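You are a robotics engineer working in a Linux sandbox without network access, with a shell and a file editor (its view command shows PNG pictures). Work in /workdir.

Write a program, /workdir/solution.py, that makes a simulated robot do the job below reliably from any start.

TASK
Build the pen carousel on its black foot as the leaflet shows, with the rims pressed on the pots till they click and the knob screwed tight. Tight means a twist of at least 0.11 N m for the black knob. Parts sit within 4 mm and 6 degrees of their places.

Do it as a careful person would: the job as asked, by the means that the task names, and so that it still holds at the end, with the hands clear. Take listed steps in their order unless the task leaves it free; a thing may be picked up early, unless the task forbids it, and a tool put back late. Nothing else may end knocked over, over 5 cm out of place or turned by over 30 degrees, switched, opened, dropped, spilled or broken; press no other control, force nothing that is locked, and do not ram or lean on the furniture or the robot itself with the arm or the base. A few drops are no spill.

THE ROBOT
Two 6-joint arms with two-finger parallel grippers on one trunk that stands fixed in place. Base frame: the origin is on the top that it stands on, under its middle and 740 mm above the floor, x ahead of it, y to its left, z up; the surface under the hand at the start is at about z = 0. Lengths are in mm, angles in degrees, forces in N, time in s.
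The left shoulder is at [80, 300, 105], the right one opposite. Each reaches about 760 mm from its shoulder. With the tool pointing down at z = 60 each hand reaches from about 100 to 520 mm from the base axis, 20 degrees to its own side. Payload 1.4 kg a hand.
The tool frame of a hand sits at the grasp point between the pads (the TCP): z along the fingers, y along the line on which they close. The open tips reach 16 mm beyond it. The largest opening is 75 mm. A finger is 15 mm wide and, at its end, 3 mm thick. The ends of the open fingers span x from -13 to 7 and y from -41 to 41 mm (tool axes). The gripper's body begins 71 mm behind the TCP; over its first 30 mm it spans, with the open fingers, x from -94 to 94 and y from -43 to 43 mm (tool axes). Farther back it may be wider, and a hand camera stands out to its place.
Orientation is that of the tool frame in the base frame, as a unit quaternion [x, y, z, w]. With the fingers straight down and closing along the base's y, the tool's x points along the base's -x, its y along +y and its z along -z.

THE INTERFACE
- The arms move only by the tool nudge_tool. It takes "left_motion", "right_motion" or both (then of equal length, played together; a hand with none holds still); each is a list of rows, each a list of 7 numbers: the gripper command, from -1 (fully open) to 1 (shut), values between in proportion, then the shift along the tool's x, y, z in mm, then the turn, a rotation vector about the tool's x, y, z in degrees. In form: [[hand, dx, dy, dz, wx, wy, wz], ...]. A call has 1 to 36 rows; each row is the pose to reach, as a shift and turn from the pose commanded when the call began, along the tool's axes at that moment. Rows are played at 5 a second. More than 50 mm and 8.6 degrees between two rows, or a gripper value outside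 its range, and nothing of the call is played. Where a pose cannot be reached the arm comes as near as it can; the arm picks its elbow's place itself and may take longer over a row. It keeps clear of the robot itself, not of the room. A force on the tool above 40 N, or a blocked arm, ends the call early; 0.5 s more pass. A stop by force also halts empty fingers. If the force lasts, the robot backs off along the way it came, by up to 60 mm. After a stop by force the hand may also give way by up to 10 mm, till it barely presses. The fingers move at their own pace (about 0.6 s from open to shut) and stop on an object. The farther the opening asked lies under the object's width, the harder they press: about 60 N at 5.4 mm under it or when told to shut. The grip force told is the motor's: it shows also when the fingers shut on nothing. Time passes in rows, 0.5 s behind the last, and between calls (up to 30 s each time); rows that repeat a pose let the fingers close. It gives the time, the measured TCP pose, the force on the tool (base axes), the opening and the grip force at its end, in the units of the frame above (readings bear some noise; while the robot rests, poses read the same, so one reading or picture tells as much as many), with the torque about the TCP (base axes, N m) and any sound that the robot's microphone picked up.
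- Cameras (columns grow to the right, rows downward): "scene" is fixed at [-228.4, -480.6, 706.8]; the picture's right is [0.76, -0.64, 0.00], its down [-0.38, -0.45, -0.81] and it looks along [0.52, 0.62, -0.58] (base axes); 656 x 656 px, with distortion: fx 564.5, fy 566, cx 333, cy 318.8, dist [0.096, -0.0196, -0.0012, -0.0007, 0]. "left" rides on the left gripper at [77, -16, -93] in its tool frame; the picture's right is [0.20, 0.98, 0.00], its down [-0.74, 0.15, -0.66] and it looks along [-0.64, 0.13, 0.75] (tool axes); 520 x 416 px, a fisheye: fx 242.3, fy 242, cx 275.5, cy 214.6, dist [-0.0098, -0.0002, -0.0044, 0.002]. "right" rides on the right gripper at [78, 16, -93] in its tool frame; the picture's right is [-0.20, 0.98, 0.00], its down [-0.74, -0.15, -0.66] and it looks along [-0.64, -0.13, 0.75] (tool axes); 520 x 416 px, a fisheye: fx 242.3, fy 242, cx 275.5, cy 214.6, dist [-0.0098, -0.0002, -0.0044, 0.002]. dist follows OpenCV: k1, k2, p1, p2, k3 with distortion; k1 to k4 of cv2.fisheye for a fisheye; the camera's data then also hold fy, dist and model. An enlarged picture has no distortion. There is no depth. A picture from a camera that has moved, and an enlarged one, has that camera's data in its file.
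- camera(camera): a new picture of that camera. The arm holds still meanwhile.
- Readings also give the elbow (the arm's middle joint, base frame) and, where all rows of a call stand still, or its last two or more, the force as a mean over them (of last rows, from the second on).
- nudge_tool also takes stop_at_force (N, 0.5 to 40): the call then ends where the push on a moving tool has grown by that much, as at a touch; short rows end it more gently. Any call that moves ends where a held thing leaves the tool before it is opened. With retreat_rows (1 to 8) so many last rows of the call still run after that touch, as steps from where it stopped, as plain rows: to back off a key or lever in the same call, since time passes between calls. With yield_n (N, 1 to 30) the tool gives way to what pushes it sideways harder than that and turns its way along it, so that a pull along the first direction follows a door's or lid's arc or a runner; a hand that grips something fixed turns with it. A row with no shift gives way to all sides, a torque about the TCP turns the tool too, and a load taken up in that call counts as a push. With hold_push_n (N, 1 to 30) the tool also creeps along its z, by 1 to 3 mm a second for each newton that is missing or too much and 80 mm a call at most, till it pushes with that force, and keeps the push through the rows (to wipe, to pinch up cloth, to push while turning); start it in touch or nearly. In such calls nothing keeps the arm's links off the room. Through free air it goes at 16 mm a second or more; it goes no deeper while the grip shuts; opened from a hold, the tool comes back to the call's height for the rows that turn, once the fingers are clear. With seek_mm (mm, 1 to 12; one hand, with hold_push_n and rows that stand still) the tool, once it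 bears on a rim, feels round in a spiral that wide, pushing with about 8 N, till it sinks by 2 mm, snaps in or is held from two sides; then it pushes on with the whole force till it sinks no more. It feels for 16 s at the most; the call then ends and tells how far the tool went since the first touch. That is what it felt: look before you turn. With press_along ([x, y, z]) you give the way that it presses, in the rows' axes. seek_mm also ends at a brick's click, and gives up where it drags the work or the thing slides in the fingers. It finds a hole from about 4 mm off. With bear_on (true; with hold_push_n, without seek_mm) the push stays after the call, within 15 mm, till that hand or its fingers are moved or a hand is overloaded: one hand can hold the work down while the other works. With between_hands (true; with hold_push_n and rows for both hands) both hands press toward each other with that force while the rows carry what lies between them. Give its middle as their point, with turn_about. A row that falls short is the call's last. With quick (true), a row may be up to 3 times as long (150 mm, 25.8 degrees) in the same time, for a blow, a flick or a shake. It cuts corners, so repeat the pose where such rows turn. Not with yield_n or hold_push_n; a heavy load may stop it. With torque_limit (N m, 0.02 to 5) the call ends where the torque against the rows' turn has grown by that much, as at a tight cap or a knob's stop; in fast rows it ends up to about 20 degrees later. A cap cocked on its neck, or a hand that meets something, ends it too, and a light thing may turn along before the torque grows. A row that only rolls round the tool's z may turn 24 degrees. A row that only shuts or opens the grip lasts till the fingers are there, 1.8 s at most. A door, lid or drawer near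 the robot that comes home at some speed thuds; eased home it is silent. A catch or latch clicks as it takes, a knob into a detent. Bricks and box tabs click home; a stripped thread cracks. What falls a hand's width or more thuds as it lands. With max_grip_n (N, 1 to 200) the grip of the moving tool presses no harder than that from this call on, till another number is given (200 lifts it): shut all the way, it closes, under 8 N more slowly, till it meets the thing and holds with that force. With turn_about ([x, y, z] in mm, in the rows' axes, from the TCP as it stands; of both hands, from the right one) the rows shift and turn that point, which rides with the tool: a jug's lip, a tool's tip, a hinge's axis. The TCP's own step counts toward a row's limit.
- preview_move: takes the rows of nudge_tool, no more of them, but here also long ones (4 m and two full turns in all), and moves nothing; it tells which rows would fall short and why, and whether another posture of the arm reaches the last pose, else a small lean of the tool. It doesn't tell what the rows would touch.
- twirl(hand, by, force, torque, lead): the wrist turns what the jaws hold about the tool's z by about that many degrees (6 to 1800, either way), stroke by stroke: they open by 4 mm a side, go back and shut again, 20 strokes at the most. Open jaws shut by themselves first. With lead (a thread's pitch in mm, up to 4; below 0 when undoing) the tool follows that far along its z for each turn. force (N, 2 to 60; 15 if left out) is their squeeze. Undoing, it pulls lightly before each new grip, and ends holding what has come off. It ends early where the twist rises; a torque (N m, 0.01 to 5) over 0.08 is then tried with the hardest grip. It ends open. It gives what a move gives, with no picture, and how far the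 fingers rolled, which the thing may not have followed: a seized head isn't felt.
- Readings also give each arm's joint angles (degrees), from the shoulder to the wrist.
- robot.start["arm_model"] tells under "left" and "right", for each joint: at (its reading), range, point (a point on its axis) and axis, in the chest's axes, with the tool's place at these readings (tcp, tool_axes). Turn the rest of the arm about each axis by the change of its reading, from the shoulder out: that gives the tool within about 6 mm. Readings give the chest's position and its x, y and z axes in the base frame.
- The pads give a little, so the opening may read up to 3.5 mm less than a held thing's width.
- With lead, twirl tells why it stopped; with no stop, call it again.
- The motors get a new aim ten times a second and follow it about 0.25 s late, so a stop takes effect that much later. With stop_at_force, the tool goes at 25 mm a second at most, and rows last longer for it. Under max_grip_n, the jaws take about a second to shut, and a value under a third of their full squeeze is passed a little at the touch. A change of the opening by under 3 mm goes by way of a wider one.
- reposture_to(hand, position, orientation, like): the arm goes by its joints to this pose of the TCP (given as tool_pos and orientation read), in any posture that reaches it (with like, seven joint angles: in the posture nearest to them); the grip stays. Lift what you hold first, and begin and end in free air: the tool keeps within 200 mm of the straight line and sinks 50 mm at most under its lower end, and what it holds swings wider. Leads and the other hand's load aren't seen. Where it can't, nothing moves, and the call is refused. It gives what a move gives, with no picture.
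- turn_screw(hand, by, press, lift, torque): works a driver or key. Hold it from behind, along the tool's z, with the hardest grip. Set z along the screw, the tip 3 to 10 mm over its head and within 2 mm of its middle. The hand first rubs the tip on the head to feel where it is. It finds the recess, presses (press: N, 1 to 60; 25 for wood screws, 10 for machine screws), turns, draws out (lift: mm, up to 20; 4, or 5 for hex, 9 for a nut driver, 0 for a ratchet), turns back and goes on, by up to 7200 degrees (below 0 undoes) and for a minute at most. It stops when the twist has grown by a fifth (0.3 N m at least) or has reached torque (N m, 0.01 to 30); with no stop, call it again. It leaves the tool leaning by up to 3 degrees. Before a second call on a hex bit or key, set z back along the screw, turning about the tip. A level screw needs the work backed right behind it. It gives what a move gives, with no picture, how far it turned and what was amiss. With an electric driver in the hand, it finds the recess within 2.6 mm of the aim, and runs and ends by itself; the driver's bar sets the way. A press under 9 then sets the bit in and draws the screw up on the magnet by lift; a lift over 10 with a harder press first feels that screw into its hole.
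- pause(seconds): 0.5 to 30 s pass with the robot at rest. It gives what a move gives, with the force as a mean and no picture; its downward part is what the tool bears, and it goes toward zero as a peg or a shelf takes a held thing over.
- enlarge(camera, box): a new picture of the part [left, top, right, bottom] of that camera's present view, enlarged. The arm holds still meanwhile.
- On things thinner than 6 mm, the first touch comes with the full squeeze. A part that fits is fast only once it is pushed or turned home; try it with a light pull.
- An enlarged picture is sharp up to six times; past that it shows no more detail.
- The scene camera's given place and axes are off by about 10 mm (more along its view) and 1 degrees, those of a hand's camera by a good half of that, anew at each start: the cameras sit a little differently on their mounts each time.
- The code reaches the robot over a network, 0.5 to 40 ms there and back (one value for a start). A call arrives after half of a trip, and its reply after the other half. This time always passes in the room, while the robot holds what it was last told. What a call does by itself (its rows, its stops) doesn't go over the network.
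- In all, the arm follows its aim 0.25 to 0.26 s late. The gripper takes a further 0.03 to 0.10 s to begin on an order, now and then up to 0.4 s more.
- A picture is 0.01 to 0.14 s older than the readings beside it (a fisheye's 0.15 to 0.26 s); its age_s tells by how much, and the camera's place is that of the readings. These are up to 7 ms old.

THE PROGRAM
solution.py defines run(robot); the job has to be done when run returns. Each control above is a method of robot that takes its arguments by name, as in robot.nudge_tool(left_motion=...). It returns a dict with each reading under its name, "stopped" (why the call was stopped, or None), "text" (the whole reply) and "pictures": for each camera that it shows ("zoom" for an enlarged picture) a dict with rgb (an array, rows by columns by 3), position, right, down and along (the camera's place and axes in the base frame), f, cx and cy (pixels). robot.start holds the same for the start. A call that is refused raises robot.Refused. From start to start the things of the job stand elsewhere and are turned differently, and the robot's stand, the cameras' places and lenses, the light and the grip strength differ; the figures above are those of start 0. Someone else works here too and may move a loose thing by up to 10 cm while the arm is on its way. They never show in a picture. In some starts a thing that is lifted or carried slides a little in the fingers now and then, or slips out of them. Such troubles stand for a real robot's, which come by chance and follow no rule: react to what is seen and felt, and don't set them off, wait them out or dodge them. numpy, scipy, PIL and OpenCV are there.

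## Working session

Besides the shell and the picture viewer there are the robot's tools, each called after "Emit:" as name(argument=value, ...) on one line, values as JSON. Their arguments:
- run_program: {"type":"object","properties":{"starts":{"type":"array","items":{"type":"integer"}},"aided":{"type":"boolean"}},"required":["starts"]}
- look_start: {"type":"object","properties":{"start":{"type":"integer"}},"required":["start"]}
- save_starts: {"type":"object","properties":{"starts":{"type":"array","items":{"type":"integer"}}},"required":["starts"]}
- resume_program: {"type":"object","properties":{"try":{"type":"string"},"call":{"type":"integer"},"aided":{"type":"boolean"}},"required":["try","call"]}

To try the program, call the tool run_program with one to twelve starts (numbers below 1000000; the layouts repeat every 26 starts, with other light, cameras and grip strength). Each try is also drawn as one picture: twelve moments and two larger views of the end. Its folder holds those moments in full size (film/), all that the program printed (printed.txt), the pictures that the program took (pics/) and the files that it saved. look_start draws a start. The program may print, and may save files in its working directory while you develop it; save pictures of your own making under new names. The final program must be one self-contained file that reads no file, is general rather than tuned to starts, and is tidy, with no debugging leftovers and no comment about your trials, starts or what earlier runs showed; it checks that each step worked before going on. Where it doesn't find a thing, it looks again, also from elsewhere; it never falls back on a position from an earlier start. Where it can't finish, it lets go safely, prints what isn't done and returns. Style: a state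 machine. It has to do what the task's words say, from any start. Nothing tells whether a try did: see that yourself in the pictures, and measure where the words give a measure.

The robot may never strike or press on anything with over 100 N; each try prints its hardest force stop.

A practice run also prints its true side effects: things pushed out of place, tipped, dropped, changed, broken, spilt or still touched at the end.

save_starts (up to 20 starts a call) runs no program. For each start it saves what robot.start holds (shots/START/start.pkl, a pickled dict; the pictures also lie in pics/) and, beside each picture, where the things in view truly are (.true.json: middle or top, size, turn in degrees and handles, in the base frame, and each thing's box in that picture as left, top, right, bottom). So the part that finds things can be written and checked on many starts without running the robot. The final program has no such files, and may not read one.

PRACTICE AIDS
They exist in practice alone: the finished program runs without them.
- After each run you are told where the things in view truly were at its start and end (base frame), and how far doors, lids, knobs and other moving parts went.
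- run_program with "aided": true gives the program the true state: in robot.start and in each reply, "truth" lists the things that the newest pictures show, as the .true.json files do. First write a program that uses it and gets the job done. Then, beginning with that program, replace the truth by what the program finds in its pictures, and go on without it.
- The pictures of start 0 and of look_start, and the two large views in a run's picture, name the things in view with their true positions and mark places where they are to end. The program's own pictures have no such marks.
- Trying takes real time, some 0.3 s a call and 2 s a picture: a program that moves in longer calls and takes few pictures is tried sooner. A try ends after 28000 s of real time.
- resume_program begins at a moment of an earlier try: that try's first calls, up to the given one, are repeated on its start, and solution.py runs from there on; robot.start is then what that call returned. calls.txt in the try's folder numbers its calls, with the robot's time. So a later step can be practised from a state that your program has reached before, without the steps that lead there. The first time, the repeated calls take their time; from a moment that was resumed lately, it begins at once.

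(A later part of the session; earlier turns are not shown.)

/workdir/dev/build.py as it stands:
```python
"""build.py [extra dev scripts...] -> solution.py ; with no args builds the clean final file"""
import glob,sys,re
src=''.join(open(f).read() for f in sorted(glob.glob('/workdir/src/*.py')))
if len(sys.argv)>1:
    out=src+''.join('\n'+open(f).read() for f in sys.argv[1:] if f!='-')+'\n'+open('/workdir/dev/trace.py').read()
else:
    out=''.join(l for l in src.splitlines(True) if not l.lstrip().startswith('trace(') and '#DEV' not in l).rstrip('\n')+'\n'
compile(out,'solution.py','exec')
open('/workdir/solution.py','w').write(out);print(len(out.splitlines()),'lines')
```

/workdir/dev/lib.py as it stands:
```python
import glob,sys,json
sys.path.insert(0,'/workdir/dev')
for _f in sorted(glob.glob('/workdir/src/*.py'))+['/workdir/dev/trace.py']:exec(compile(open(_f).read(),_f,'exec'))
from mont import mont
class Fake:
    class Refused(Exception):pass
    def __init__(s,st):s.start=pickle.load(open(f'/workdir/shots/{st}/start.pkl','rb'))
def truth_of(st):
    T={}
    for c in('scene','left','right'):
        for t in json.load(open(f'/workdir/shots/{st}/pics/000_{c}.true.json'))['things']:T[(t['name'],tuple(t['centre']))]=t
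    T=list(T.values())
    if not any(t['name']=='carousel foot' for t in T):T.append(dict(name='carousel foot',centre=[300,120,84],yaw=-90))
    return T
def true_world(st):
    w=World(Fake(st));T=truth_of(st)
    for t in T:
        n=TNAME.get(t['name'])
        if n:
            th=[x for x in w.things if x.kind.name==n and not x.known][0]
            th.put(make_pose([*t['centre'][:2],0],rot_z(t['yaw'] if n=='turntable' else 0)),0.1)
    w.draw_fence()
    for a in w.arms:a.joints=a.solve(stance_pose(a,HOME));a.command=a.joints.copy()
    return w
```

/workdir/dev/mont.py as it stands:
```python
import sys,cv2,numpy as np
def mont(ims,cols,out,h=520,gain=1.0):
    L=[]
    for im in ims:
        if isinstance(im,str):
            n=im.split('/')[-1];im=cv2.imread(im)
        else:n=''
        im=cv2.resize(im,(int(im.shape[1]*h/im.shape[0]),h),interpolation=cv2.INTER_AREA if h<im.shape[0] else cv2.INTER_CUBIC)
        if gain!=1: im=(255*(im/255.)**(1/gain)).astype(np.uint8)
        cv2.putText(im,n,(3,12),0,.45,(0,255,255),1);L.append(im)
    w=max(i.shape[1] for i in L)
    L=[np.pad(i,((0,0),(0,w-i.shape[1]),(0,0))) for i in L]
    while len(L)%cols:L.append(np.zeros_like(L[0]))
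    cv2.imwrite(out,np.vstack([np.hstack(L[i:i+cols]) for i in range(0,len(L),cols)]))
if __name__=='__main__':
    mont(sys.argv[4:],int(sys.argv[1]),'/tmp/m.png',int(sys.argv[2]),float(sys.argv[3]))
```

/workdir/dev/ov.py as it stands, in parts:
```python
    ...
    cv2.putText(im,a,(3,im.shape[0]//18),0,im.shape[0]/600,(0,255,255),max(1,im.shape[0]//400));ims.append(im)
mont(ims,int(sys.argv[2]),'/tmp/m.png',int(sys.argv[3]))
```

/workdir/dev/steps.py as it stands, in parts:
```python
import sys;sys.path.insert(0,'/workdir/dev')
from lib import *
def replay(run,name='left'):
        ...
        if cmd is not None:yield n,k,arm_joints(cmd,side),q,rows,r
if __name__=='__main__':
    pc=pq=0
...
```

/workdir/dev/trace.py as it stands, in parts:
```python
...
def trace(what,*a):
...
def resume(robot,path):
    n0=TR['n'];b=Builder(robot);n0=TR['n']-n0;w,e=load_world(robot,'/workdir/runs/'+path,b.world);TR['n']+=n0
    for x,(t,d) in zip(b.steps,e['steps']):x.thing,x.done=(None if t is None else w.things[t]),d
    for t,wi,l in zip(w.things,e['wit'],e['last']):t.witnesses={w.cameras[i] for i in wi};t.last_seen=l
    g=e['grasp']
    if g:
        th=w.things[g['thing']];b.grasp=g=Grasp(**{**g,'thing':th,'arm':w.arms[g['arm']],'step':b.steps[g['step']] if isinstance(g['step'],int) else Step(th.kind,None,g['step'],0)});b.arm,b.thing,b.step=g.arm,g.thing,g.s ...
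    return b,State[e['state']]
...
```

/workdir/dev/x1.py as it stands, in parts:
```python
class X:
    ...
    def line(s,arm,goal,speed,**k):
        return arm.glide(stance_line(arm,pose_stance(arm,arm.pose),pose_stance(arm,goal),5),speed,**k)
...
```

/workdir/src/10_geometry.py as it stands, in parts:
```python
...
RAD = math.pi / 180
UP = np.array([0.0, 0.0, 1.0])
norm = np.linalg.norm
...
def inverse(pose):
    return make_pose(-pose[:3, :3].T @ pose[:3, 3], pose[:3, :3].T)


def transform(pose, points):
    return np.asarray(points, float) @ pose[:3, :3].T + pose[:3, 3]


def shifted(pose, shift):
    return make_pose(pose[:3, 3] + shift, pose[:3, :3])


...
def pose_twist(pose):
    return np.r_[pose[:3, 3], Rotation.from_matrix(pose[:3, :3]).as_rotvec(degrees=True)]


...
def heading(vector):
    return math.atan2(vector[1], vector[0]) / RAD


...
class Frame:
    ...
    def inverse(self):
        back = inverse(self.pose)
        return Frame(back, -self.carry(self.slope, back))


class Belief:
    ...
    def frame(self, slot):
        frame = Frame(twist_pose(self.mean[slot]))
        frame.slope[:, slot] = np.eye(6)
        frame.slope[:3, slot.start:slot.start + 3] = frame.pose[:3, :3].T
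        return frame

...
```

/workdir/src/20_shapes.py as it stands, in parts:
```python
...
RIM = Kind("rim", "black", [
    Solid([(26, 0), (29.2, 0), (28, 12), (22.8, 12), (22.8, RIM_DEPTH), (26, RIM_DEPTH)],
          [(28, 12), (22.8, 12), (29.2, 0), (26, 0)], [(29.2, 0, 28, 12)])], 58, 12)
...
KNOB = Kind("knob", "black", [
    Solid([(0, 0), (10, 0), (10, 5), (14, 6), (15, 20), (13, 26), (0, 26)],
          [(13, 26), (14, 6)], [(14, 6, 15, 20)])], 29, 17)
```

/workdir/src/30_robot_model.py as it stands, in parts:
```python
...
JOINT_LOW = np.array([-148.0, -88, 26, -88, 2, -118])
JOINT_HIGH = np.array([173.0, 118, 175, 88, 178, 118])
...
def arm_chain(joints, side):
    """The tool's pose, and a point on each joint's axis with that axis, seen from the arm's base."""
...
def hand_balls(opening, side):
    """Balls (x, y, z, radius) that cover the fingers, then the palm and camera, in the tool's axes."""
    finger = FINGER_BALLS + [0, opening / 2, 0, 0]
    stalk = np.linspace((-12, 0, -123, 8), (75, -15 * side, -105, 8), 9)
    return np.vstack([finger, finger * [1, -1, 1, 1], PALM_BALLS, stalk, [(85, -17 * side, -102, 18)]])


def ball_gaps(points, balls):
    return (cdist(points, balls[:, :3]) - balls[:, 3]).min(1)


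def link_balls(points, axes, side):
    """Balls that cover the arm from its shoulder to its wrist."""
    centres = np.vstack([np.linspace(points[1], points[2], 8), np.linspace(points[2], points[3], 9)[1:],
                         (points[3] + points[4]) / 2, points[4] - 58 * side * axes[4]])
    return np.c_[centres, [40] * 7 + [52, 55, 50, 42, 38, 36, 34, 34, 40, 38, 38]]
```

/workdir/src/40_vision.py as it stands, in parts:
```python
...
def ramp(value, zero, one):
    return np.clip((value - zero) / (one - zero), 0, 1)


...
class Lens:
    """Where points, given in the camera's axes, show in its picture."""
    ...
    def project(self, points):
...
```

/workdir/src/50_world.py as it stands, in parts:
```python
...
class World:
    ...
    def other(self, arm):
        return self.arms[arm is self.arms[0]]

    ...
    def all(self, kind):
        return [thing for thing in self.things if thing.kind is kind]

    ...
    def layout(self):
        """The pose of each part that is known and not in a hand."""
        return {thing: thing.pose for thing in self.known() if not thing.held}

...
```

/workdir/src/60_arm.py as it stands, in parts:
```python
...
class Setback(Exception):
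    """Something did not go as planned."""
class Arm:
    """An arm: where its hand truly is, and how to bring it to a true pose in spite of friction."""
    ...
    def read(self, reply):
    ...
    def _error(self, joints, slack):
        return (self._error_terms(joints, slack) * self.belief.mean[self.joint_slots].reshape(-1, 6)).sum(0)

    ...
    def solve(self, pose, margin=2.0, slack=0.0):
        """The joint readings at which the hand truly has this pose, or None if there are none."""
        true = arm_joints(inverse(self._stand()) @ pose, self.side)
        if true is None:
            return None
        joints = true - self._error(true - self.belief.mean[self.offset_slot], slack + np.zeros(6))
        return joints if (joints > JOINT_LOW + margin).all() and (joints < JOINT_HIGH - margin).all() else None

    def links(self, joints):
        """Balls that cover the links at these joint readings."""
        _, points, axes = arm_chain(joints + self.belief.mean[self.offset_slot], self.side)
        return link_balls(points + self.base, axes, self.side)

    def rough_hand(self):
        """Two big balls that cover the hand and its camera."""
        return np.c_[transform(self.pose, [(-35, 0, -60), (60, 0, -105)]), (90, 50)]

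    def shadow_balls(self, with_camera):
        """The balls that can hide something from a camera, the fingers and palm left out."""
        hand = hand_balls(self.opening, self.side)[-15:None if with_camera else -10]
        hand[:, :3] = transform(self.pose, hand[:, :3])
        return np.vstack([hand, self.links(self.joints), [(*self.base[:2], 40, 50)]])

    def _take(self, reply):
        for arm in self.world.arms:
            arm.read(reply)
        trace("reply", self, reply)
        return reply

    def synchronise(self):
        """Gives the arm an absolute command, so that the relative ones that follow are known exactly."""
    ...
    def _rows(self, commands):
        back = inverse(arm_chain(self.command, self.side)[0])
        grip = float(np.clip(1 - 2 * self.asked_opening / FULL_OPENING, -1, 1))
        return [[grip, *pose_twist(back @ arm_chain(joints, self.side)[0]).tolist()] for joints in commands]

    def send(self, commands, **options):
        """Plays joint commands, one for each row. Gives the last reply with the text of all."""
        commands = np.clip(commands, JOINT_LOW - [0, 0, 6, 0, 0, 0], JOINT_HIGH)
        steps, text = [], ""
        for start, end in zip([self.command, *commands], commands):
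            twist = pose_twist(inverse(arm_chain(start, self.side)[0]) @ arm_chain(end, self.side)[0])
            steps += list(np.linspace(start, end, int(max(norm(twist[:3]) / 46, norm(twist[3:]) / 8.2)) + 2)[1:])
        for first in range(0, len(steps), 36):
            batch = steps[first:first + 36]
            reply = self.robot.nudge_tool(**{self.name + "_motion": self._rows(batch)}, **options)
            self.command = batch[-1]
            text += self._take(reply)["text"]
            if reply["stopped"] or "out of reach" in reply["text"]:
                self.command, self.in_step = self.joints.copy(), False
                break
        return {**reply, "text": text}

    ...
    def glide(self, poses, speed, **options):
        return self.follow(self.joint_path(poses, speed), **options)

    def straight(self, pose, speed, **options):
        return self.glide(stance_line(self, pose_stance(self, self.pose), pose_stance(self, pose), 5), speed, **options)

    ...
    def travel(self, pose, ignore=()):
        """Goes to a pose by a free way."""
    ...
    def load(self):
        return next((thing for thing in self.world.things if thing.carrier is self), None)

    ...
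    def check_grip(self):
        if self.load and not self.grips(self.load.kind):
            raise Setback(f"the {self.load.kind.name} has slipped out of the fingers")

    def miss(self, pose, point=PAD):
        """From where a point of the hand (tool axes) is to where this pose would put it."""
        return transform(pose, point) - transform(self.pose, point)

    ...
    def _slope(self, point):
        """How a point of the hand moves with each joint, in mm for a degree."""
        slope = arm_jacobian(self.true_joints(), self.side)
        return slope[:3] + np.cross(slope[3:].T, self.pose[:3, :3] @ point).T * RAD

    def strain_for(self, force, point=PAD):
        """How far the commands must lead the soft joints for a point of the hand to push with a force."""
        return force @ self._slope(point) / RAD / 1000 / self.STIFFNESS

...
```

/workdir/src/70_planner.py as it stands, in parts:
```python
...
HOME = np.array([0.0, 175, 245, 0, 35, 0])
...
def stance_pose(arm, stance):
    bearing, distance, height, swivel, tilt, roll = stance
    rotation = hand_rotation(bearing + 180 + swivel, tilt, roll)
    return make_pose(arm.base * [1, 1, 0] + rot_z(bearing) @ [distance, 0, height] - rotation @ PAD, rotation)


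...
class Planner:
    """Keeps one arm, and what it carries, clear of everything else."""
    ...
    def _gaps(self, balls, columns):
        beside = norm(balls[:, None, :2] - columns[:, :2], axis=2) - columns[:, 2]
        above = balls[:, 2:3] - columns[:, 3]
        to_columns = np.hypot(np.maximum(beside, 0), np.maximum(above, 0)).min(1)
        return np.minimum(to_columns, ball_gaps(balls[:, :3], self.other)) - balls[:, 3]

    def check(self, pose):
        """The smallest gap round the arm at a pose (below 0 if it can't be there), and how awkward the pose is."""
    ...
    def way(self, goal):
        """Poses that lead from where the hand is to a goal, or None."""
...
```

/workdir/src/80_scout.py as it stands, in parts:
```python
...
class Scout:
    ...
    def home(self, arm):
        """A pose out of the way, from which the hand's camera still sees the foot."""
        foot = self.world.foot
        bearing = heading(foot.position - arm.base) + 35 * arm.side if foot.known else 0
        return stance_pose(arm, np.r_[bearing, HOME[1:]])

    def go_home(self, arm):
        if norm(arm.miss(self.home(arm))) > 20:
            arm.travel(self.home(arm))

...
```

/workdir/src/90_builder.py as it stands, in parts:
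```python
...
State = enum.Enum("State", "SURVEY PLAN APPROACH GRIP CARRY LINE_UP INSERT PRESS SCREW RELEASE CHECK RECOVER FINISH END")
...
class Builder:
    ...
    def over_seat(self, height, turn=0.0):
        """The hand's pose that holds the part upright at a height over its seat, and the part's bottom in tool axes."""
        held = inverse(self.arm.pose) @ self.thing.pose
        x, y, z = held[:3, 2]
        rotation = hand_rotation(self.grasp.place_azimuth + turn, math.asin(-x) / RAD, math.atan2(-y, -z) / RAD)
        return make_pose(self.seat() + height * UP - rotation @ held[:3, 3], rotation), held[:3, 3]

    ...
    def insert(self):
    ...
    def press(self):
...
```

```bash
cd /workdir && cat > dev/fric.py <<'E'
import sys;sys.path.insert(0,'/workdir/dev')
from steps import *
def load_of(q,side):
    tool, points, axes = arm_chain(q, side)
    weights = np.array([(points[1] + points[2]) / 2, (points[2] + points[3]) / 2, points[4], transform(tool, [-39, 0, -86])])
    masses = Arm.BEARS * Arm.LINK_MASSES
    lever = masses @ weights - masses.sum(1)[:, None] * points
    return 0.0098 * (lever[:, 0] * axes[:, 1] - lever[:, 1] * axes[:, 0])
def data(run,name):
    out=[];pq=None;side=1 if name=='left' else -1
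    for n,k,c,q,rows,r in replay(run,name):
        if rows and len(rows)>=6 and all(x is not None for x in rows) and abs(rows[-2]-rows[-3]).max()<1e-3 and 'out of reach' not in r['text']:
            ld=load_of(q,side)
            for j in range(6):
                d=rows[-2][j]-rows[-1][j]
                if abs(q[j]-pq[j])>1.0 and np.sign(d)==np.sign(q[j]-pq[j]) and abs(d)>0.15:out.append((j,np.sign(d),ld[j],rows[-2][j]-q[j],n,q[j],abs(rows[-4][j]-rows[-5][j])))
        if 'out of reach' in r['text']:pass
        pq=q
    return np.array(out)
if __name__=='__main__':
    img=np.full((3*330,2*700,3),255,np.uint8)
    for ci,(run,name) in enumerate(x.split(':') for x in sys.argv[1:]):
        A=data(run,name);col=[(255,0,0),(0,0,255),(0,160,0),(200,0,200),(0,150,200)][ci]
        for j,d,ld,lag,n,q,v in A:
            j=int(j);x=q/60 if j in(0,5) else ld/[1,10,6,2,1,1][j];ox,oy=(j%2)*700,(j//2)*330
            cv2.circle(img,(int(ox+(300 if j in (0,3,4,5) else 100)+(300 if j in (0,3,4,5) else 550)*x),int(oy+165-lag*75)),3,col,-1)
    for j in range(6):
        ox,oy=(j%2)*700,(j//2)*330
        for y in(-2,-1,0,1,2):cv2.line(img,(ox,oy+165-75*y),(ox+690,oy+165-75*y),(150,150,150),1)
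        x0=ox+(300 if j in (0,3,4,5) else 100);cv2.line(img,(x0,oy),(x0,oy+325),(150,150,150),1);cv2.putText(img,f'J{j+1}',(ox+5,oy+35),0,.7,(0,0,0),2)
    cv2.imwrite('/tmp/m.png',img)
E
python3 dev/fric.py 013_start0:left 013_start0:right 012_start0:left 011_start0:left
```

```text
(no output)
```

View /tmp/m.png

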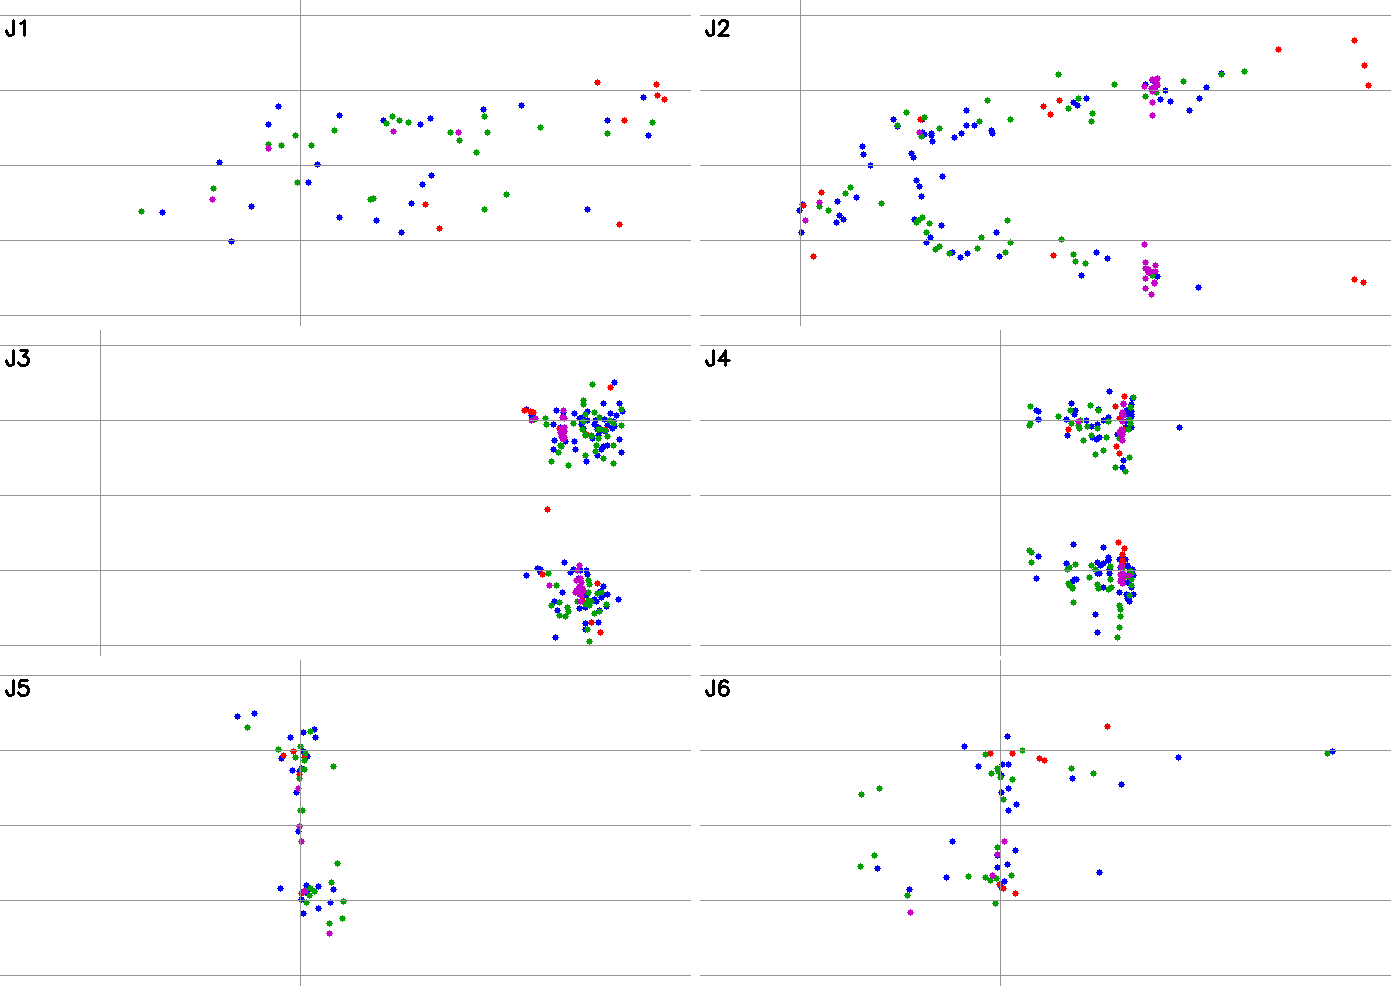

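```bash
cd /workdir && cat > /tmp/a.py <<'E'
import sys;sys.path.insert(0,'/workdir/dev')
from fric import *
A=data('013_start0','left')
B=A[(A[:,0]==1)&(A[:,2]<3.2)]
print(B[np.argsort(B[:,2])][:,1:])
for n,k,c,q,rows,r in replay('013_start0','left'):
    if n in(58,65,73):print(n,q);print(np.array(rows)[:,1:4])
E
python3 /tmp/a.py
```

```text
[[ -1.    -0.    -0.61 290.   -36.19   1.21]
 [ -1.     0.02  -0.91 216.   -38.59   0.27]
 [ -1.     0.04  -0.53  23.   -35.79   0.08]
 [ -1.     0.07  -0.54   2.   -35.97   0.89]
 [ -1.     0.66  -0.77 125.   -33.02   0.35]
 [ -1.     0.68  -0.48  22.   -32.82   0.4 ]
 [ -1.     0.72  -0.67 215.   -32.8    0.33]
 [ -1.     0.78  -0.72 284.   -32.16   0.41]
 [ -1.     1.02  -0.43 221.   -35.47   0.24]
 [  1.     1.14   0.24 222.   -34.3    0.1 ]
 [  1.     1.16   0.14 249.   -30.19   0.35]
 [  1.     1.28  -0.   217.   -32.91   0.27]
 [  1.     1.71   0.61 126.   -28.09   0.28]
 [  1.     1.78   0.51 138.   -27.39   0.08]
 [  1.     2.03   0.16  20.   -20.37   0.7 ]
 [  1.     2.07   0.1  140.   -22.3    0.42]
 [ -1.     2.09  -0.73  75.   -27.22   0.  ]
 [ -1.     2.13  -0.2   58.   -26.19   0.03]
 [ -1.     2.17  -0.28  73.   -25.9    0.03]
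 [ -1.     2.2   -0.42  65.   -24.79   0.1 ]
 [  1.     2.23   0.61  59.   -24.41   0.08]
 [  1.     2.24   0.43 285.   -18.99   0.36]
 [  1.     2.26   0.41  77.   -24.18   0.14]
 [ -1.     2.31  -1.03  51.   -23.85   0.21]
 [ -1.     2.37  -0.97 124.   -20.72   0.25]
 [  1.     2.38   0.39 281.   -17.9    0.2 ]
 [  1.     2.39   0.41  61.   -22.92   0.14]
 [  1.     2.41   0.31  79.   -21.6    0.31]
 [ -1.     2.58  -0.8   47.   -21.16   0.58]
 [ -1.     2.58  -0.16 106.   -20.68   0.03]
 [ -1.     2.77  -1.17  96.   -18.11   0.12]
 [  1.     2.81   0.37 110.   -17.81   0.14]
 [ -1.     2.91  -1.23  92.   -16.7    0.17]
 [  1.     2.94   0.42  80.   -20.2    0.14]
 [  1.     3.02   0.73 251.   -19.74   0.82]
 [  1.     3.03   0.52  83.   -18.3    0.29]
 [ -1.     3.04  -1.18  88.   -17.79   0.11]
 [  1.     3.18   0.52  85.   -15.31   0.11]]
58 [ 17.38 -26.19 118.24  53.93  89.12   2.2 ]
[[-24.85 113.53  57.73]
 [-25.11 114.51  56.94]
 [-25.36 115.49  56.15]
 [-25.61 116.45  55.36]
 [-25.84 117.4   54.57]
 [-26.06 118.33  53.8 ]
 [-26.25 119.14  53.12]
 [-26.36 119.61  52.72]
 [-26.39 119.74  52.61]
 [-26.39 119.74  52.61]
 [-26.39 119.74  52.61]
 [-25.53 118.62  53.61]]
65 [ 17.09 -24.79 112.61  58.8   89.2    1.5 ]
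[[-24.2  111.69  59.11]
 [-24.78 112.7   58.23]
 [-25.11 113.29  57.71]
 [-25.21 113.46  57.57]
 [-25.21 113.46  57.57]
 [-25.21 113.46  57.57]
 [-24.41 112.32  58.59]]
73 [ 17.2 -25.9 118.6  53.6  89.    2.3]
[[-24.92 113.88  57.19]
 [-25.18 114.95  56.29]
 [-25.42 115.98  55.46]
 [-25.66 117.    54.63]
 [-25.88 118.01  53.8 ]
 [-26.06 118.87  53.09]
 [-26.16 119.37  52.68]
 [-26.19 119.51  52.56]
 [-26.19 119.51  52.56]
 [-26.19 119.51  52.56]
 [-25.52 118.41  53.67]]
```

```bash
cd /workdir && cat > /tmp/a.py <<'E'
import sys;sys.path.insert(0,'/workdir/dev')
from steps import *
L=pickle.load(open('runs/013_start0/log.pkl','rb'))['log']
print(list(L[232][2].keys()));print(L[231][2]['text'],list(L[231][2].keys()))
for run in sorted(glob.glob('runs/*/log.pkl')):
    try:
        L=pickle.load(open(run,'rb'));L=L['log'] if isinstance(L,dict) else L
        for n,x in enumerate(L):
            r=x[-1]
            if isinstance(r,dict) and ('heard' in r.get('text','') or r.get('stopped')):print(run,n,x[0],r.get('stopped'),[l for l in r['text'].split('\n') if 'heard' in l])
    except Exception as e:print(run,e)
w=true_world(0);a=w.arms[0]
for n,k,c,q,rows,r in replay('013_start0','left'):
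    if n in(236,238):
        for j in rows[:1]+rows[-1:]:
            P=shifted(arm_chain(j,1)[0],a.base);pl=Planner(w,a,57,{})
            hand=np.c_[transform(P,pl.hand[:,:3]),pl.hand[:,3]];links=a.links(j)
            g=ball_gaps(hand[:,:3],links[:8])-hand[:,3];g2=pl._gaps(hand,pl.columns)
            print(n,j,pl.check(P),g.min(),g.argmin(),g2.min(),g2.argmin(),len(hand),hand[g.argmin()])
E
python3 /tmp/a.py; sed -n '/#247 t=340 STATE PLAN/,/STATE RECOVER/p' runs/013_start0/trace.txt | grep sleeve
```

```text
['stopped', 'text', 't', 'left_tool_pos', 'left_orientation', 'left_contact_force', 'left_ft_torque', 'left_grip_width', 'left_grasp_force', 'left_joint angles', 'left_elbow', 'right_tool_pos', 'right_orientation', 'right_contact_force', 'right_ft_torque', 'right_grip_width', 'right_grasp_force', 'right_joint angles', 'right_elbow', "left joints allow a turn about the tool's z of", 'chest position', 'chest axes', 'heard', 'truth', 'pictures']
6.04 times; it has an f, cx and cy of its own ['stopped', 'text', '6.04 times; it has an f, cx and cy of its own', 'truth', 'pictures']
runs/005_start32/log.pkl -1
runs/005_start6/log.pkl -1
runs/006_start6/log.pkl -1
runs/010_start0/log.pkl 31 nudge_tool stopped in row 8 (left hand): the held thing left the tool; the commanded pose is now the measured one []
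runs/013_start0/log.pkl 232 nudge_tool None ['heard: snap']
runs/013_start0/log.pkl 321 nudge_tool None ['heard: snap']
236 [  4.29 -33.91 133.16  57.83  82.37  -8.89] (np.float64(6.481352441773623), 0.0) 8.481352441773609 128 19.61631762737786 128 129 [117.6  290.28 166.14  18.  ]
236 [  4.29 -33.62 133.66  59.06  82.48  -8.89] (np.float64(1.8133046275252411), 0.0) 3.813304627525241 128 18.24976851989438 128 129 [112.74 290.77 165.82  18.  ]
238 [  4.29 -33.42 134.    59.89  82.56  -8.89] (np.float64(-1.1825772704153934), 0.0) 0.8174227295846066 128 17.802348910718422 128 129 [109.52 291.1  165.73  18.  ]
238 [  4.29 -33.03 134.68  61.53  82.71  -8.89] (np.float64(-6.838574462395854), 0.0) -4.83857446239584 128 17.81421992765553 128 129 [103.16 291.75 165.81  18.  ]
      [253] scene+ sleeve seen 0.87 none MISS
      [254] scene+ sleeve seen 0.88 none MISS
Setback: the sleeve is no longer where it was
```

```bash
cd /workdir && python3 dev/ov.py 013_start0 3 450 253 254 254:sleeve; grep -c . runs/013_start0/trace.txt; grep MISS runs/013_start0/trace.txt | awk '{print $2,$3}' | sort | uniq -c | sort -rn | head -20;  grep -v MISS runs/013_start0/trace.txt | grep '^      \[' | awk '{print $2,$3}' | sort | uniq -c | sort -rn | head -30 | column -c 200
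```

```text
1087
      5 left rim
      5 left collar
      3 scene+ sleeve
      3 left pot
      2 left turntable
      1 scene+ turntable
      1 right turntable
      1 right knobbash: column: command not found
```

View /tmp/m.png

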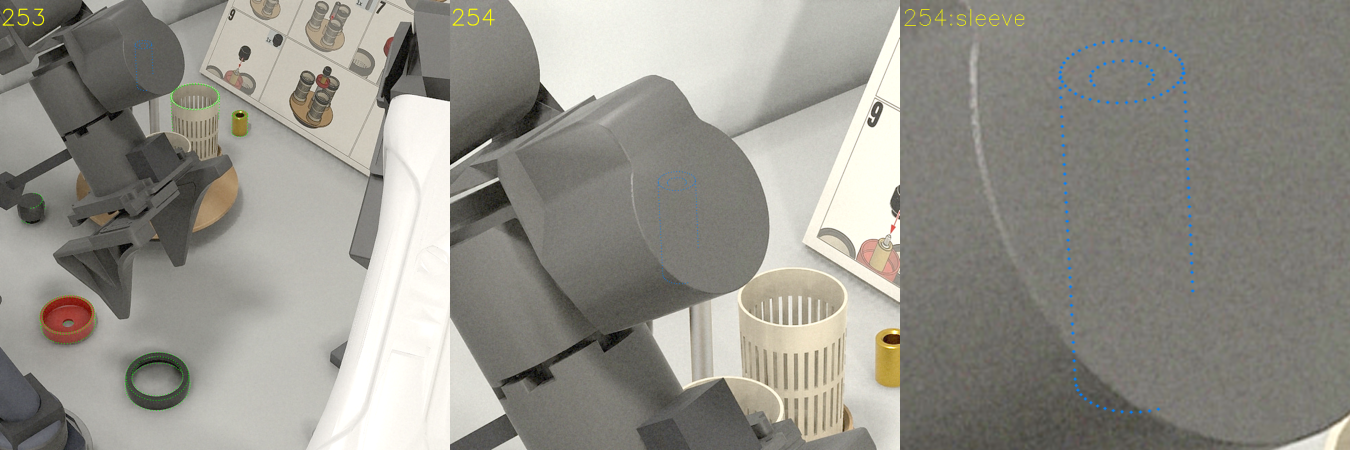

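```bash
cd /workdir && cat > dev/balls.py <<'E'
import sys;sys.path.insert(0,'/workdir/dev')
from lib import *
run,ck=sys.argv[1:3];st=int(run.split('start')[1])
D=pickle.load(open(f'runs/{run}/log.pkl','rb'))
b,_=resume(Fake(st),f'{run}/ck{ck}.pkl');w=b.world;ims=[]
for n in map(int,sys.argv[3:]):
    k,kw,r=D['log'][n];pic=list(r['pictures'].values())[0];im=cv2.imdecode(D['pics'][n],1);pic['rgb']=im;lens=Lens(pic)
    cam=[c for c in w.cameras if c.name==kw['camera']][0];back=inverse(cam.frame().pose)
    im=(255*(im/255.)**.6).astype(np.uint8)
    for a in w.arms:
        for B in a.shadow_balls(True):
            p=transform(back,B[:3])
            if p[2]>50:cv2.circle(im,tuple(lens.project(p).astype(int)),int(B[3]/p[2]*lens.focal[0]),(0,200,0),1)
    ims.append(im)
mont(ims,len(ims),'/tmp/m.png',650)
E
python3 dev/balls.py 013_start0 254 253
```

```text
(no output)
```

View /tmp/m.png

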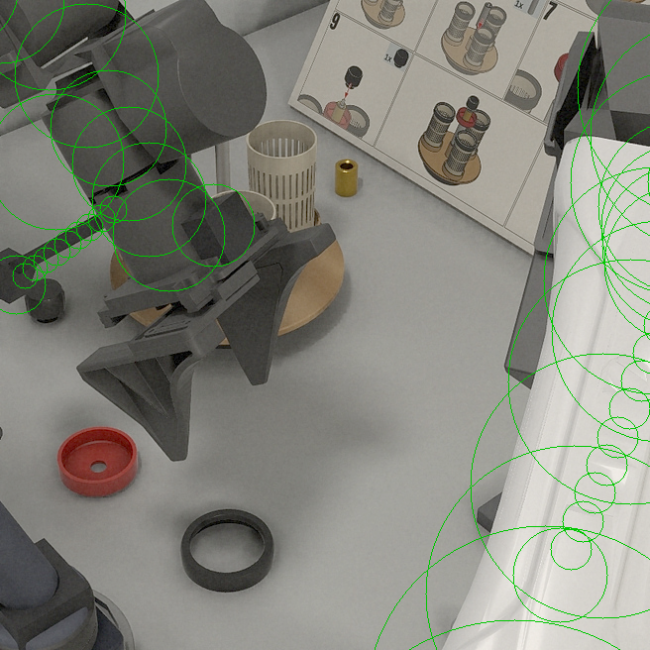

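```bash
cd /workdir && python3 - <<'E'
p='src/30_robot_model.py';s=open(p).read()
old=s[s.index("    centres = np.vstack([np.linspace(points[1]"):]
new='''    motor = 56 * side * axes[4]
    centres = np.vstack([np.linspace(points[1], points[2], 8), np.linspace(points[2], points[3], 9)[1:],
                         (points[3] + points[4] + motor) / 2, points[4] + motor])
    return np.c_[centres, [40] * 7 + [52, 55, 50, 42, 38, 36, 34, 34, 40, 38, 38]]


'''
open(p,'w').write(s.replace(old,new))
E
python3 dev/balls.py 013_start0 254 253; cp /tmp/m.png /tmp/m1.png; grep -n '^.*scene' runs/013_start0/calls.txt | sed -n '1,200p' | awk -F: '{print $1}' | tr '\n' ' '; python3 dev/balls.py 013_start0 316 313;  cp /tmp/m.png /tmp/m2.png; python3 dev/balls.py 013_start0 34 7;  python3 -c "
import cv2,numpy as np
cv2.imwrite('/tmp/m.png',np.hstack([cv2.imread(f) for f in ('/tmp/m1.png','/tmp/m2.png')]))"
```

```text
(no output)
```

View /tmp/m.png

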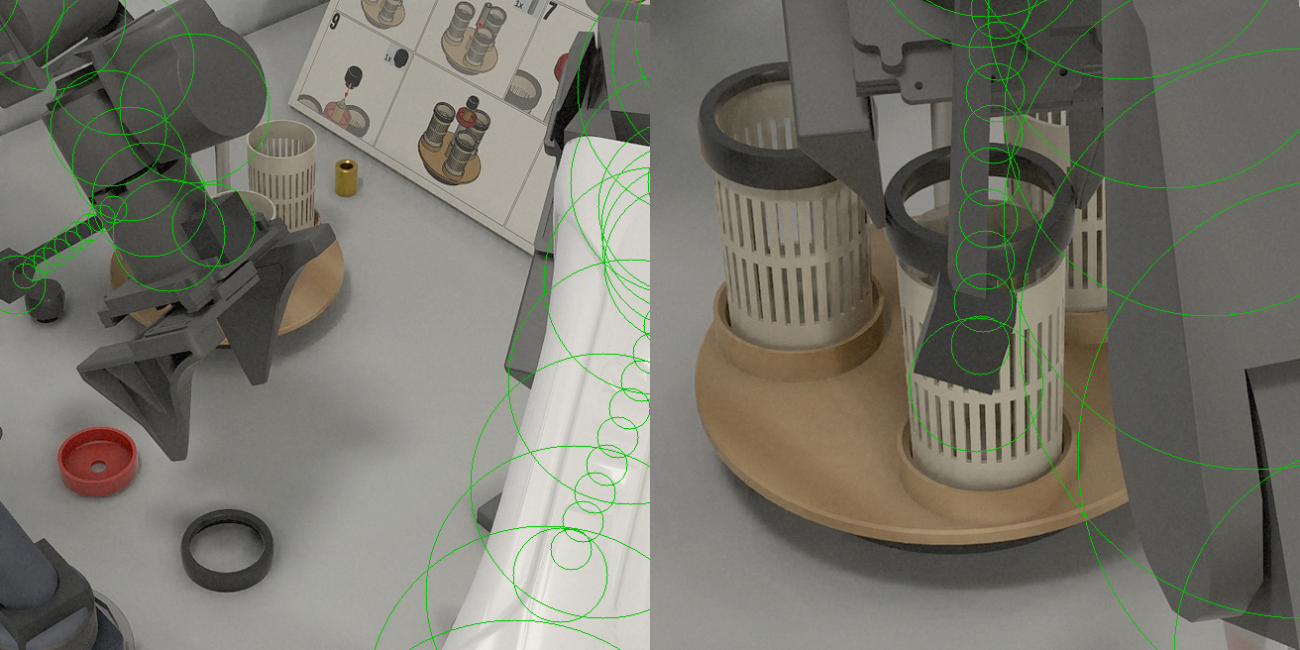

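```bash
cd /workdir && cat > dev/ed.py <<'E'
def edit(name,*pairs):
    import glob
    p=glob.glob(f'/workdir/src/*{name}*.py')[0];s=open(p).read()
    for old,new in zip(pairs[::2],pairs[1::2]):
        if isinstance(old,tuple):
            i=s.index(old[0]);j=s.index(old[1],i+1) if old[1] else len(s);s=s[:i]+new+s[j:]
        else:
            assert s.count(old)==1,(s.count(old),old);s=s.replace(old,new)
    open(p,'w').write(s)
E
cat > /tmp/e.py <<'E'
import sys;sys.path.insert(0,'/workdir/dev')
from ed import edit
edit('robot_model',"motor = 56 * side","motor = 60 * side","(85, -17 * side, -102, 18)","(87, -17 * side, -102, 20)",
'''def hand_rotation(''','''def gravity_load(joints, side):
    """About how many newton metres the arm's own weight puts on each joint."""
    tool, points, axes = arm_chain(joints, side)
    centres = np.array([(points[1] + points[2]) / 2, (points[2] + points[3]) / 2, points[4],
                        transform(tool, [-39, 0, -86])])
    lever = BORNE_MASSES @ centres - BORNE_MASSES.sum(1)[:, None] * points
    return 0.0098 * (lever[:, 0] * axes[:, 1] - lever[:, 1] * axes[:, 0])


def hand_rotation(''',
'''FULL_OPENING = 75.0
''','''FULL_OPENING = 75.0
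BORNE_MASSES = np.array([[0, 0, 0, 0], [1.3, 0.9, 0.8, 0.7], [0, 0.9, 0.8, 0.7],
                         [0, 0, 0.8, 0.7], [0, 0, 0, 0.7], [0, 0, 0, 0.7]])
''')
edit('arm',("    LINK_MASSES =","\n    def __init__"),'''    LEAD_PER_LOAD = np.outer([-0.09, 0.145], [0, 1, 0, 0, 0, 0])
''',
"np.array([[-0.6, -1.1, -1.3, -0.8, -0.8, -0.7], [0.6, 0.6, 0.9, 0.8, 0.8, 0.7]])","np.array([[-0.55, -0.7, -1.3, -1.0, -0.9, -0.7], [0.55, 0.05, 0.9, 0.95, 0.9, 0.75]])",
("        tool, points, axes = arm_chain(joints, self.side)\n        weights","\n    def _error("),'''        return np.array([np.ones(6), gravity_load(joints, self.side) - [0, 5, 4, 0.6, 0, 0], slack,
                         (joints - [20, 10, 100, 40, 90, 0]) * RAD, np.ones(6)])
''',
("    def rough_hand(","    def _take"),'''    def home(self):
        """A pose out of the way, from which the hand's camera still sees the foot."""
        foot = self.world.foot
        bearing = heading(foot.position - self.base) + 35 * self.side if foot.known else 0
        return stance_pose(self, np.r_[bearing, HOME[1:]])

    def bulk(self, pose):
        """Balls that roughly cover the whole arm with its hand at a pose."""
        hand = np.c_[transform(pose, [(-35, 0, -60), (60, 0, -105)]), (90, 50)]
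        return np.vstack([self.links(self.solve(pose, -20)), hand])

    def shadow_balls(self, with_camera):
        """The balls that can hide something from a camera, the fingers and palm left out."""
        hand = hand_balls(self.opening, self.side)[-15:None if with_camera else -10] + [0, 0, 0, 2]
        hand[:, :3] = transform(self.pose, hand[:, :3])
        return np.vstack([hand, self.links(self.joints) + [0, 0, 0, 6], [(*self.base[:2], 40, 50)]])

''',
'''            arm.read(reply)
''','''            arm.read(reply)
        self.world.heard += str(reply.get("heard") or "")
''',
("    def send(","    def _commands"),'''    def send(self, commands, **options):
        """Plays joint commands, one for each row. Tells whether all were played."""
        commands = np.clip(commands, JOINT_LOW - [0, 0, 6, 0, 0, 0], JOINT_HIGH)
        steps = []
        for start, end in zip([self.command, *commands], commands):
            twist = pose_twist(inverse(arm_chain(start, self.side)[0]) @ arm_chain(end, self.side)[0])
            steps += list(np.linspace(start, end, int(max(norm(twist[:3]) / 46, norm(twist[3:]) / 8.2)) + 2)[1:])
        for first in range(0, len(steps), 36):
            batch = steps[first:first + 36]
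            reply = self._take(self.robot.nudge_tool(**{self.name + "_motion": self._rows(batch)}, **options))
            self.command = batch[-1]
            if reply["stopped"] or "out of reach" in reply["text"]:
                self.command, self.in_step = self.joints.copy(), False
                self.synchronise()
                return False
        return True

    def leads(self, joints):
        """How far a command must lie under (first row) or over each joint's angle to move it against friction."""
        return self.lead + self.LEAD_PER_LOAD * gravity_load(joints, self.side)

''',
"joints + np.where(self.direction > 0, self.lead[1], self.lead[0])","joints + np.where(self.direction < 0, *self.leads(joints))",
("        eased = path[-1]","\n    def joint_path"),'''        eased = path[-1] + self.leads(path[-1]).mean(0)
        played = self.send(commands + [commands[-1]] * rest + [eased], **options)
        if free and played:
            short = np.clip(path[-1] - self.joints, -1, 1) * (np.ptp([before, *path], axis=0) > 0.3)
            self.lead += short * (0.2 + 0.12 * self.direction * [[-1], [1]])
        return played
''',
'''            stopped = self.glide(leg, 28 if load else 38)["stopped"]
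            self.check_grip()
            if stopped or''','''            played = self.glide(leg, 28 if load else 38)
            self.check_grip()
            if not played or''',
'''    def travel(self, pose, ignore=()):''','''    def travel(self, pose):''',
'''self.world.layout(), ignore, load).way(pose)''','''self.world.layout(), load=load).way(pose)''',
("    def strain_for(","    def set_opening"),'''    def push(self, joints, force, point):
        """Strains the soft joints from these readings so that a point of the hand pushes with a force."""
        strain = force @ self._slope(point) / RAD / 1000 / self.STIFFNESS
        leads = self.leads(joints)
        lead = np.where([0, 1, 1, 0, 0, 0], np.where(strain < 0, *leads), leads.mean(0))
        self.send([self.command + share * (joints + lead + strain - self.command) for share in (0.3, 0.6, 0.85, 1)])

    def relax(self):
        self.send(np.linspace(self.command, self.joints + self.leads(self.joints).mean(0), 4)[1:])

''')
edit('world','''        self.arms = []
''','''        self.heard = ""
        self.arms = []
''')
edit('planner',"ignore=(), load=None):","ignore=(), load=None, alone=False):",
"np.vstack([other.links(other.joints), other.rough_hand()])","other.bulk(other.home() if alone else other.pose)",
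'''"""Keeps one arm, and what it carries, clear of everything else."""''','''"""Keeps one arm, and what it carries, clear of everything else; `alone` has the other arm at its home."""''',
"links[:8]) - hand[:, 3])","links[:8]) - hand[:, 3] - 6)",
"self.layout, (thing, *ignore))","self.layout, (thing, *ignore), alone=True)",
"self.layout, ignore)\n","self.layout, ignore, alone=True)\n",
'''    TILTS = (30, 25, 35, 20, 40, 10, 45, 0, 50, 53)''','''    TILTS = (0, 10, 15, 20, 25, 30, 35, 40, 45, 50, 53)''',
'''        for tilt, arm in itertools.product(self.TILTS, self.world.arms):
            base = ((tilt - 28) / 25) ** 2 +''','''        ideal = 10 if thing.kind is RIM else 28
        for tilt, arm in itertools.product(sorted(self.TILTS, key=lambda tilt: abs(tilt - ideal)), self.world.arms):
            base = ((tilt - ideal) / 25) ** 2 +''')
edit('scout',("    def home(","    def _occupied"),"","else self.home(arm))","else arm.home())")
edit('arm','''    @property
    def load(''','''    def go_home(self):
        if norm(self.miss(self.home())) > 20:
            self.travel(self.home())

    @property
    def load(''')
edit('vision','''ramp(yellow, 0.4, 0.55) * ramp(warm, 0.1, 0.2)''','''ramp(yellow, 0.3, 0.48) * ramp(warm, 0.05, 0.14)''')
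edit('builder',"self.scout.go_home(world.other(self.arm))","world.other(self.arm).go_home()","self.scout.go_home(self.arm)","self.arm.go_home()","self.scout.go_home(arm)","arm.go_home()",
("        last = {RIM","            if height > step.depth - 30 and"),'''        self.world.heard = ""
        last = {RIM: 2.0, KNOB: step.depth - 3}.get(thing.kind, self.grasp.slide + 1) if step.support else 1.0
        for height in [step.depth - 18] * int(step.depth - 18 > last + 8) + [last]:
            pose, bottom = self.over_seat(height)
            played = arm.straight(pose, 4 if height > step.depth - 30 else 7, free=False)
            if played and arm.miss(pose, bottom)[2] < -2.5 and norm(arm.miss(pose, bottom)[:2]) < 3:
                trace("down again", height, arm.miss(pose, bottom), arm.force)
                played = arm.straight(pose, 4, free=False)
            arm.check_grip()
            trace("down", height, arm.miss(pose, bottom), arm.force)
            if not played or norm(arm.miss(pose, bottom)) > 5:
                raise Setback(f"the {thing.kind.name} meets something on its way down")
''',
("    def press(","    def screw"),'''    def press(self):
        arm, joints = self.arm, self.arm.joints
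        pose, bottom = self.over_seat(0)
        for force in (1.5, 3, 4.5, 6, 8, 10, 12):
            if "snap" in self.world.heard or norm(arm.miss(pose, bottom)) > 10:
                break
            arm.push(joints, -force * UP, bottom)
            trace("press", force, arm.miss(pose, bottom), arm.force)
        arm.relax()
        if "snap" not in self.world.heard:
            raise Setback("the rim hasn't clicked")
        return State.RELEASE

''')
E
python3 /tmp/e.py && python3 dev/build.py -
```

```text
2057 lines
```

Emit:
run_program(starts=[0,1], aided=true)

```text
start 0: the program ran to its end; ended at 552 s after 383 calls; force stops 0; side effects: carousel knob is still touched; picture: runs/014_start0/film.png
truly, at the start (base frame, mm): blue bearing ring middle [442.0, 318.0, 6.0], turned -170.0 degrees; wooden turntable middle [310.0, 420.0, 19.0], turned -90.0 degrees; long silver sleeve middle [439.0, 423.0, 31.0], turned -17.0 degrees; red clip dish middle [123.0, 133.0, 8.0], turned 106.0 degrees; brass collar middle [462.0, 267.0, 13.0], turned -63.0 degrees; small pen pot middle [235.0, -54.0, 43.0], turned -7.0 degrees; small pen pot middle [314.0, 85.0, 43.0], turned -82.0 degrees; small pen pot middle [416.0, 164.0, 43.0], turned -150.0 degrees; black knob middle [184.0, 291.0, 13.0], turned -152.0 degrees; black pot rim middle [143.0, 21.0, 6.0], turned -146.0 degrees; black pot rim middle [351.0, -3.0, 6.0], turned 98.0 degrees; black pot rim middle [455.0, 6.0, 6.0], turned 81.0 degrees; yellow foam core middle [365.0, -190.0, 7.0], turned -90.0 degrees; carousel foot middle [300.0, 220.0, 84.0], turned -90.0 degrees; white sole plate middle [445.0, -190.0, 9.0], turned -90.0 degrees; eraser shell middle [285.0, -190.0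, 10.0], turned -90.0 degrees
truly, at the end (base frame, mm): wooden turntable middle [300.0, 220.0, 47.0], turned -89.0 degrees; long silver sleeve middle [301.0, 220.0, 97.0], turned -17.0 degrees; red clip dish middle [300.0, 220.0, 136.0], turned 121.0 degrees; brass collar middle [300.0, 220.0, 145.0], turned -34.0 degrees; small pen pot middle [354.0, 220.0, 77.0], turned 69.0 degrees; small pen pot middle [272.0, 172.0, 77.0], turned -82.0 degrees; small pen pot middle [270.0, 268.0, 77.0], turned 179.0 degrees; black knob middle [292.0, 222.0, 181.0], turned 118.0 degrees; black pot rim middle [272.0, 172.0, 117.0], turned -147.0 degrees; black pot rim middle [270.0, 268.0, 117.0], turned 115.0 degrees; black pot rim middle [354.0, 220.0, 117.0], turned 81.0 degrees; carousel foot middle [300.0, 220.0, 84.0], turned -90.0 degrees; round magnet middle [210.0, -230.0, 6.0], turned 90.0 degrees; round magnet middle [210.0, -175.0, 6.0], turned 90.0 degrees; eraser shell middle [285.0, -190.0, 10.0], turned -90.0 degrees; round magnet middle [210.0, -120.0, 6.0], turned 90.0 degrees
      truth knob 292 222 181 tilt 1 yaw 118 z 168 194 err 20.0 1.0 -1.4 lean 0.4 
#383 t=552 STATE SCREW
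real 720 cpu 94 calls 383 t 551.6

start 1: the program ran to its end; ended at 24 s after 9 calls; force stops 0; side effects: none; picture: runs/014_start1/film.png
truly, at the start (base frame, mm): blue bearing ring middle [433.0, 175.0, 6.0], turned 102.0 degrees; wooden turntable middle [254.0, 313.0, 19.0], turned -95.0 degrees; long silver sleeve middle [453.0, 111.0, 31.0], turned -111.0 degrees; red clip dish middle [451.0, 288.0, 8.0], turned -145.0 degrees; brass collar middle [245.0, -25.0, 13.0], turned -125.0 degrees; small pen pot middle [161.0, 86.0, 43.0], turned 41.0 degrees; small pen pot middle [381.0, -1.0, 43.0], turned 79.0 degrees; small pen pot middle [470.0, 16.0, 43.0], turned 69.0 degrees; black knob middle [332.0, -98.0, 13.0], turned 86.0 degrees; black pot rim middle [131.0, -134.0, 6.0], turned 172.0 degrees; black pot rim middle [221.0, -101.0, 6.0], turned -72.0 degrees; black pot rim middle [474.0, -154.0, 6.0], turned 2.0 degrees; yellow foam core middle [365.0, -290.0, 7.0], turned -90.0 degrees; white sole plate middle [445.0, -290.0, 9.0], turned -90.0 degrees; grey felt pad middle [380.0, -182.0, 7.0], turned -90.0 degrees; eraser shell middle [285.0, -290.0, 10.0], turned -90.0 degrees
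truly, at the end (base frame, mm): blue bearing ring middle [433.0, 175.0, 6.0], turned 102.0 degrees; wooden turntable middle [254.0, 313.0, 19.0], turned -95.0 degrees; long silver sleeve middle [453.0, 111.0, 31.0], turned -111.0 degrees; red clip dish middle [451.0, 288.0, 8.0], turned -145.0 degrees; brass collar middle [245.0, -25.0, 13.0], turned -125.0 degrees; small pen pot middle [161.0, 86.0, 43.0], turned 41.0 degrees; small pen pot middle [381.0, -1.0, 43.0], turned 79.0 degrees; small pen pot middle [470.0, 16.0, 43.0], turned 69.0 degrees; black knob middle [332.0, -98.0, 13.0], turned 86.0 degrees; black pot rim middle [131.0, -134.0, 6.0], turned 172.0 degrees; black pot rim middle [221.0, -101.0, 6.0], turned -72.0 degrees; black pot rim middle [474.0, -154.0, 6.0], turned 2.0 degrees; round magnet middle [210.0, -275.0, 6.0], turned 90.0 degrees; round magnet middle [210.0, -330.0, 6.0], turned 90.0 degrees; eraser shell middle [285.0, -290.0, 10.0], turned -90.0 degrees; round magnet middle [210.0, -220.0, 6.0], turned 90.0 degrees
                              ~~~~~~~~~~~~~~~~~^^^^^^^
TypeError: 'NoneType' object is not subscriptable
real 33 cpu 16 calls 9 t 24.0
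```

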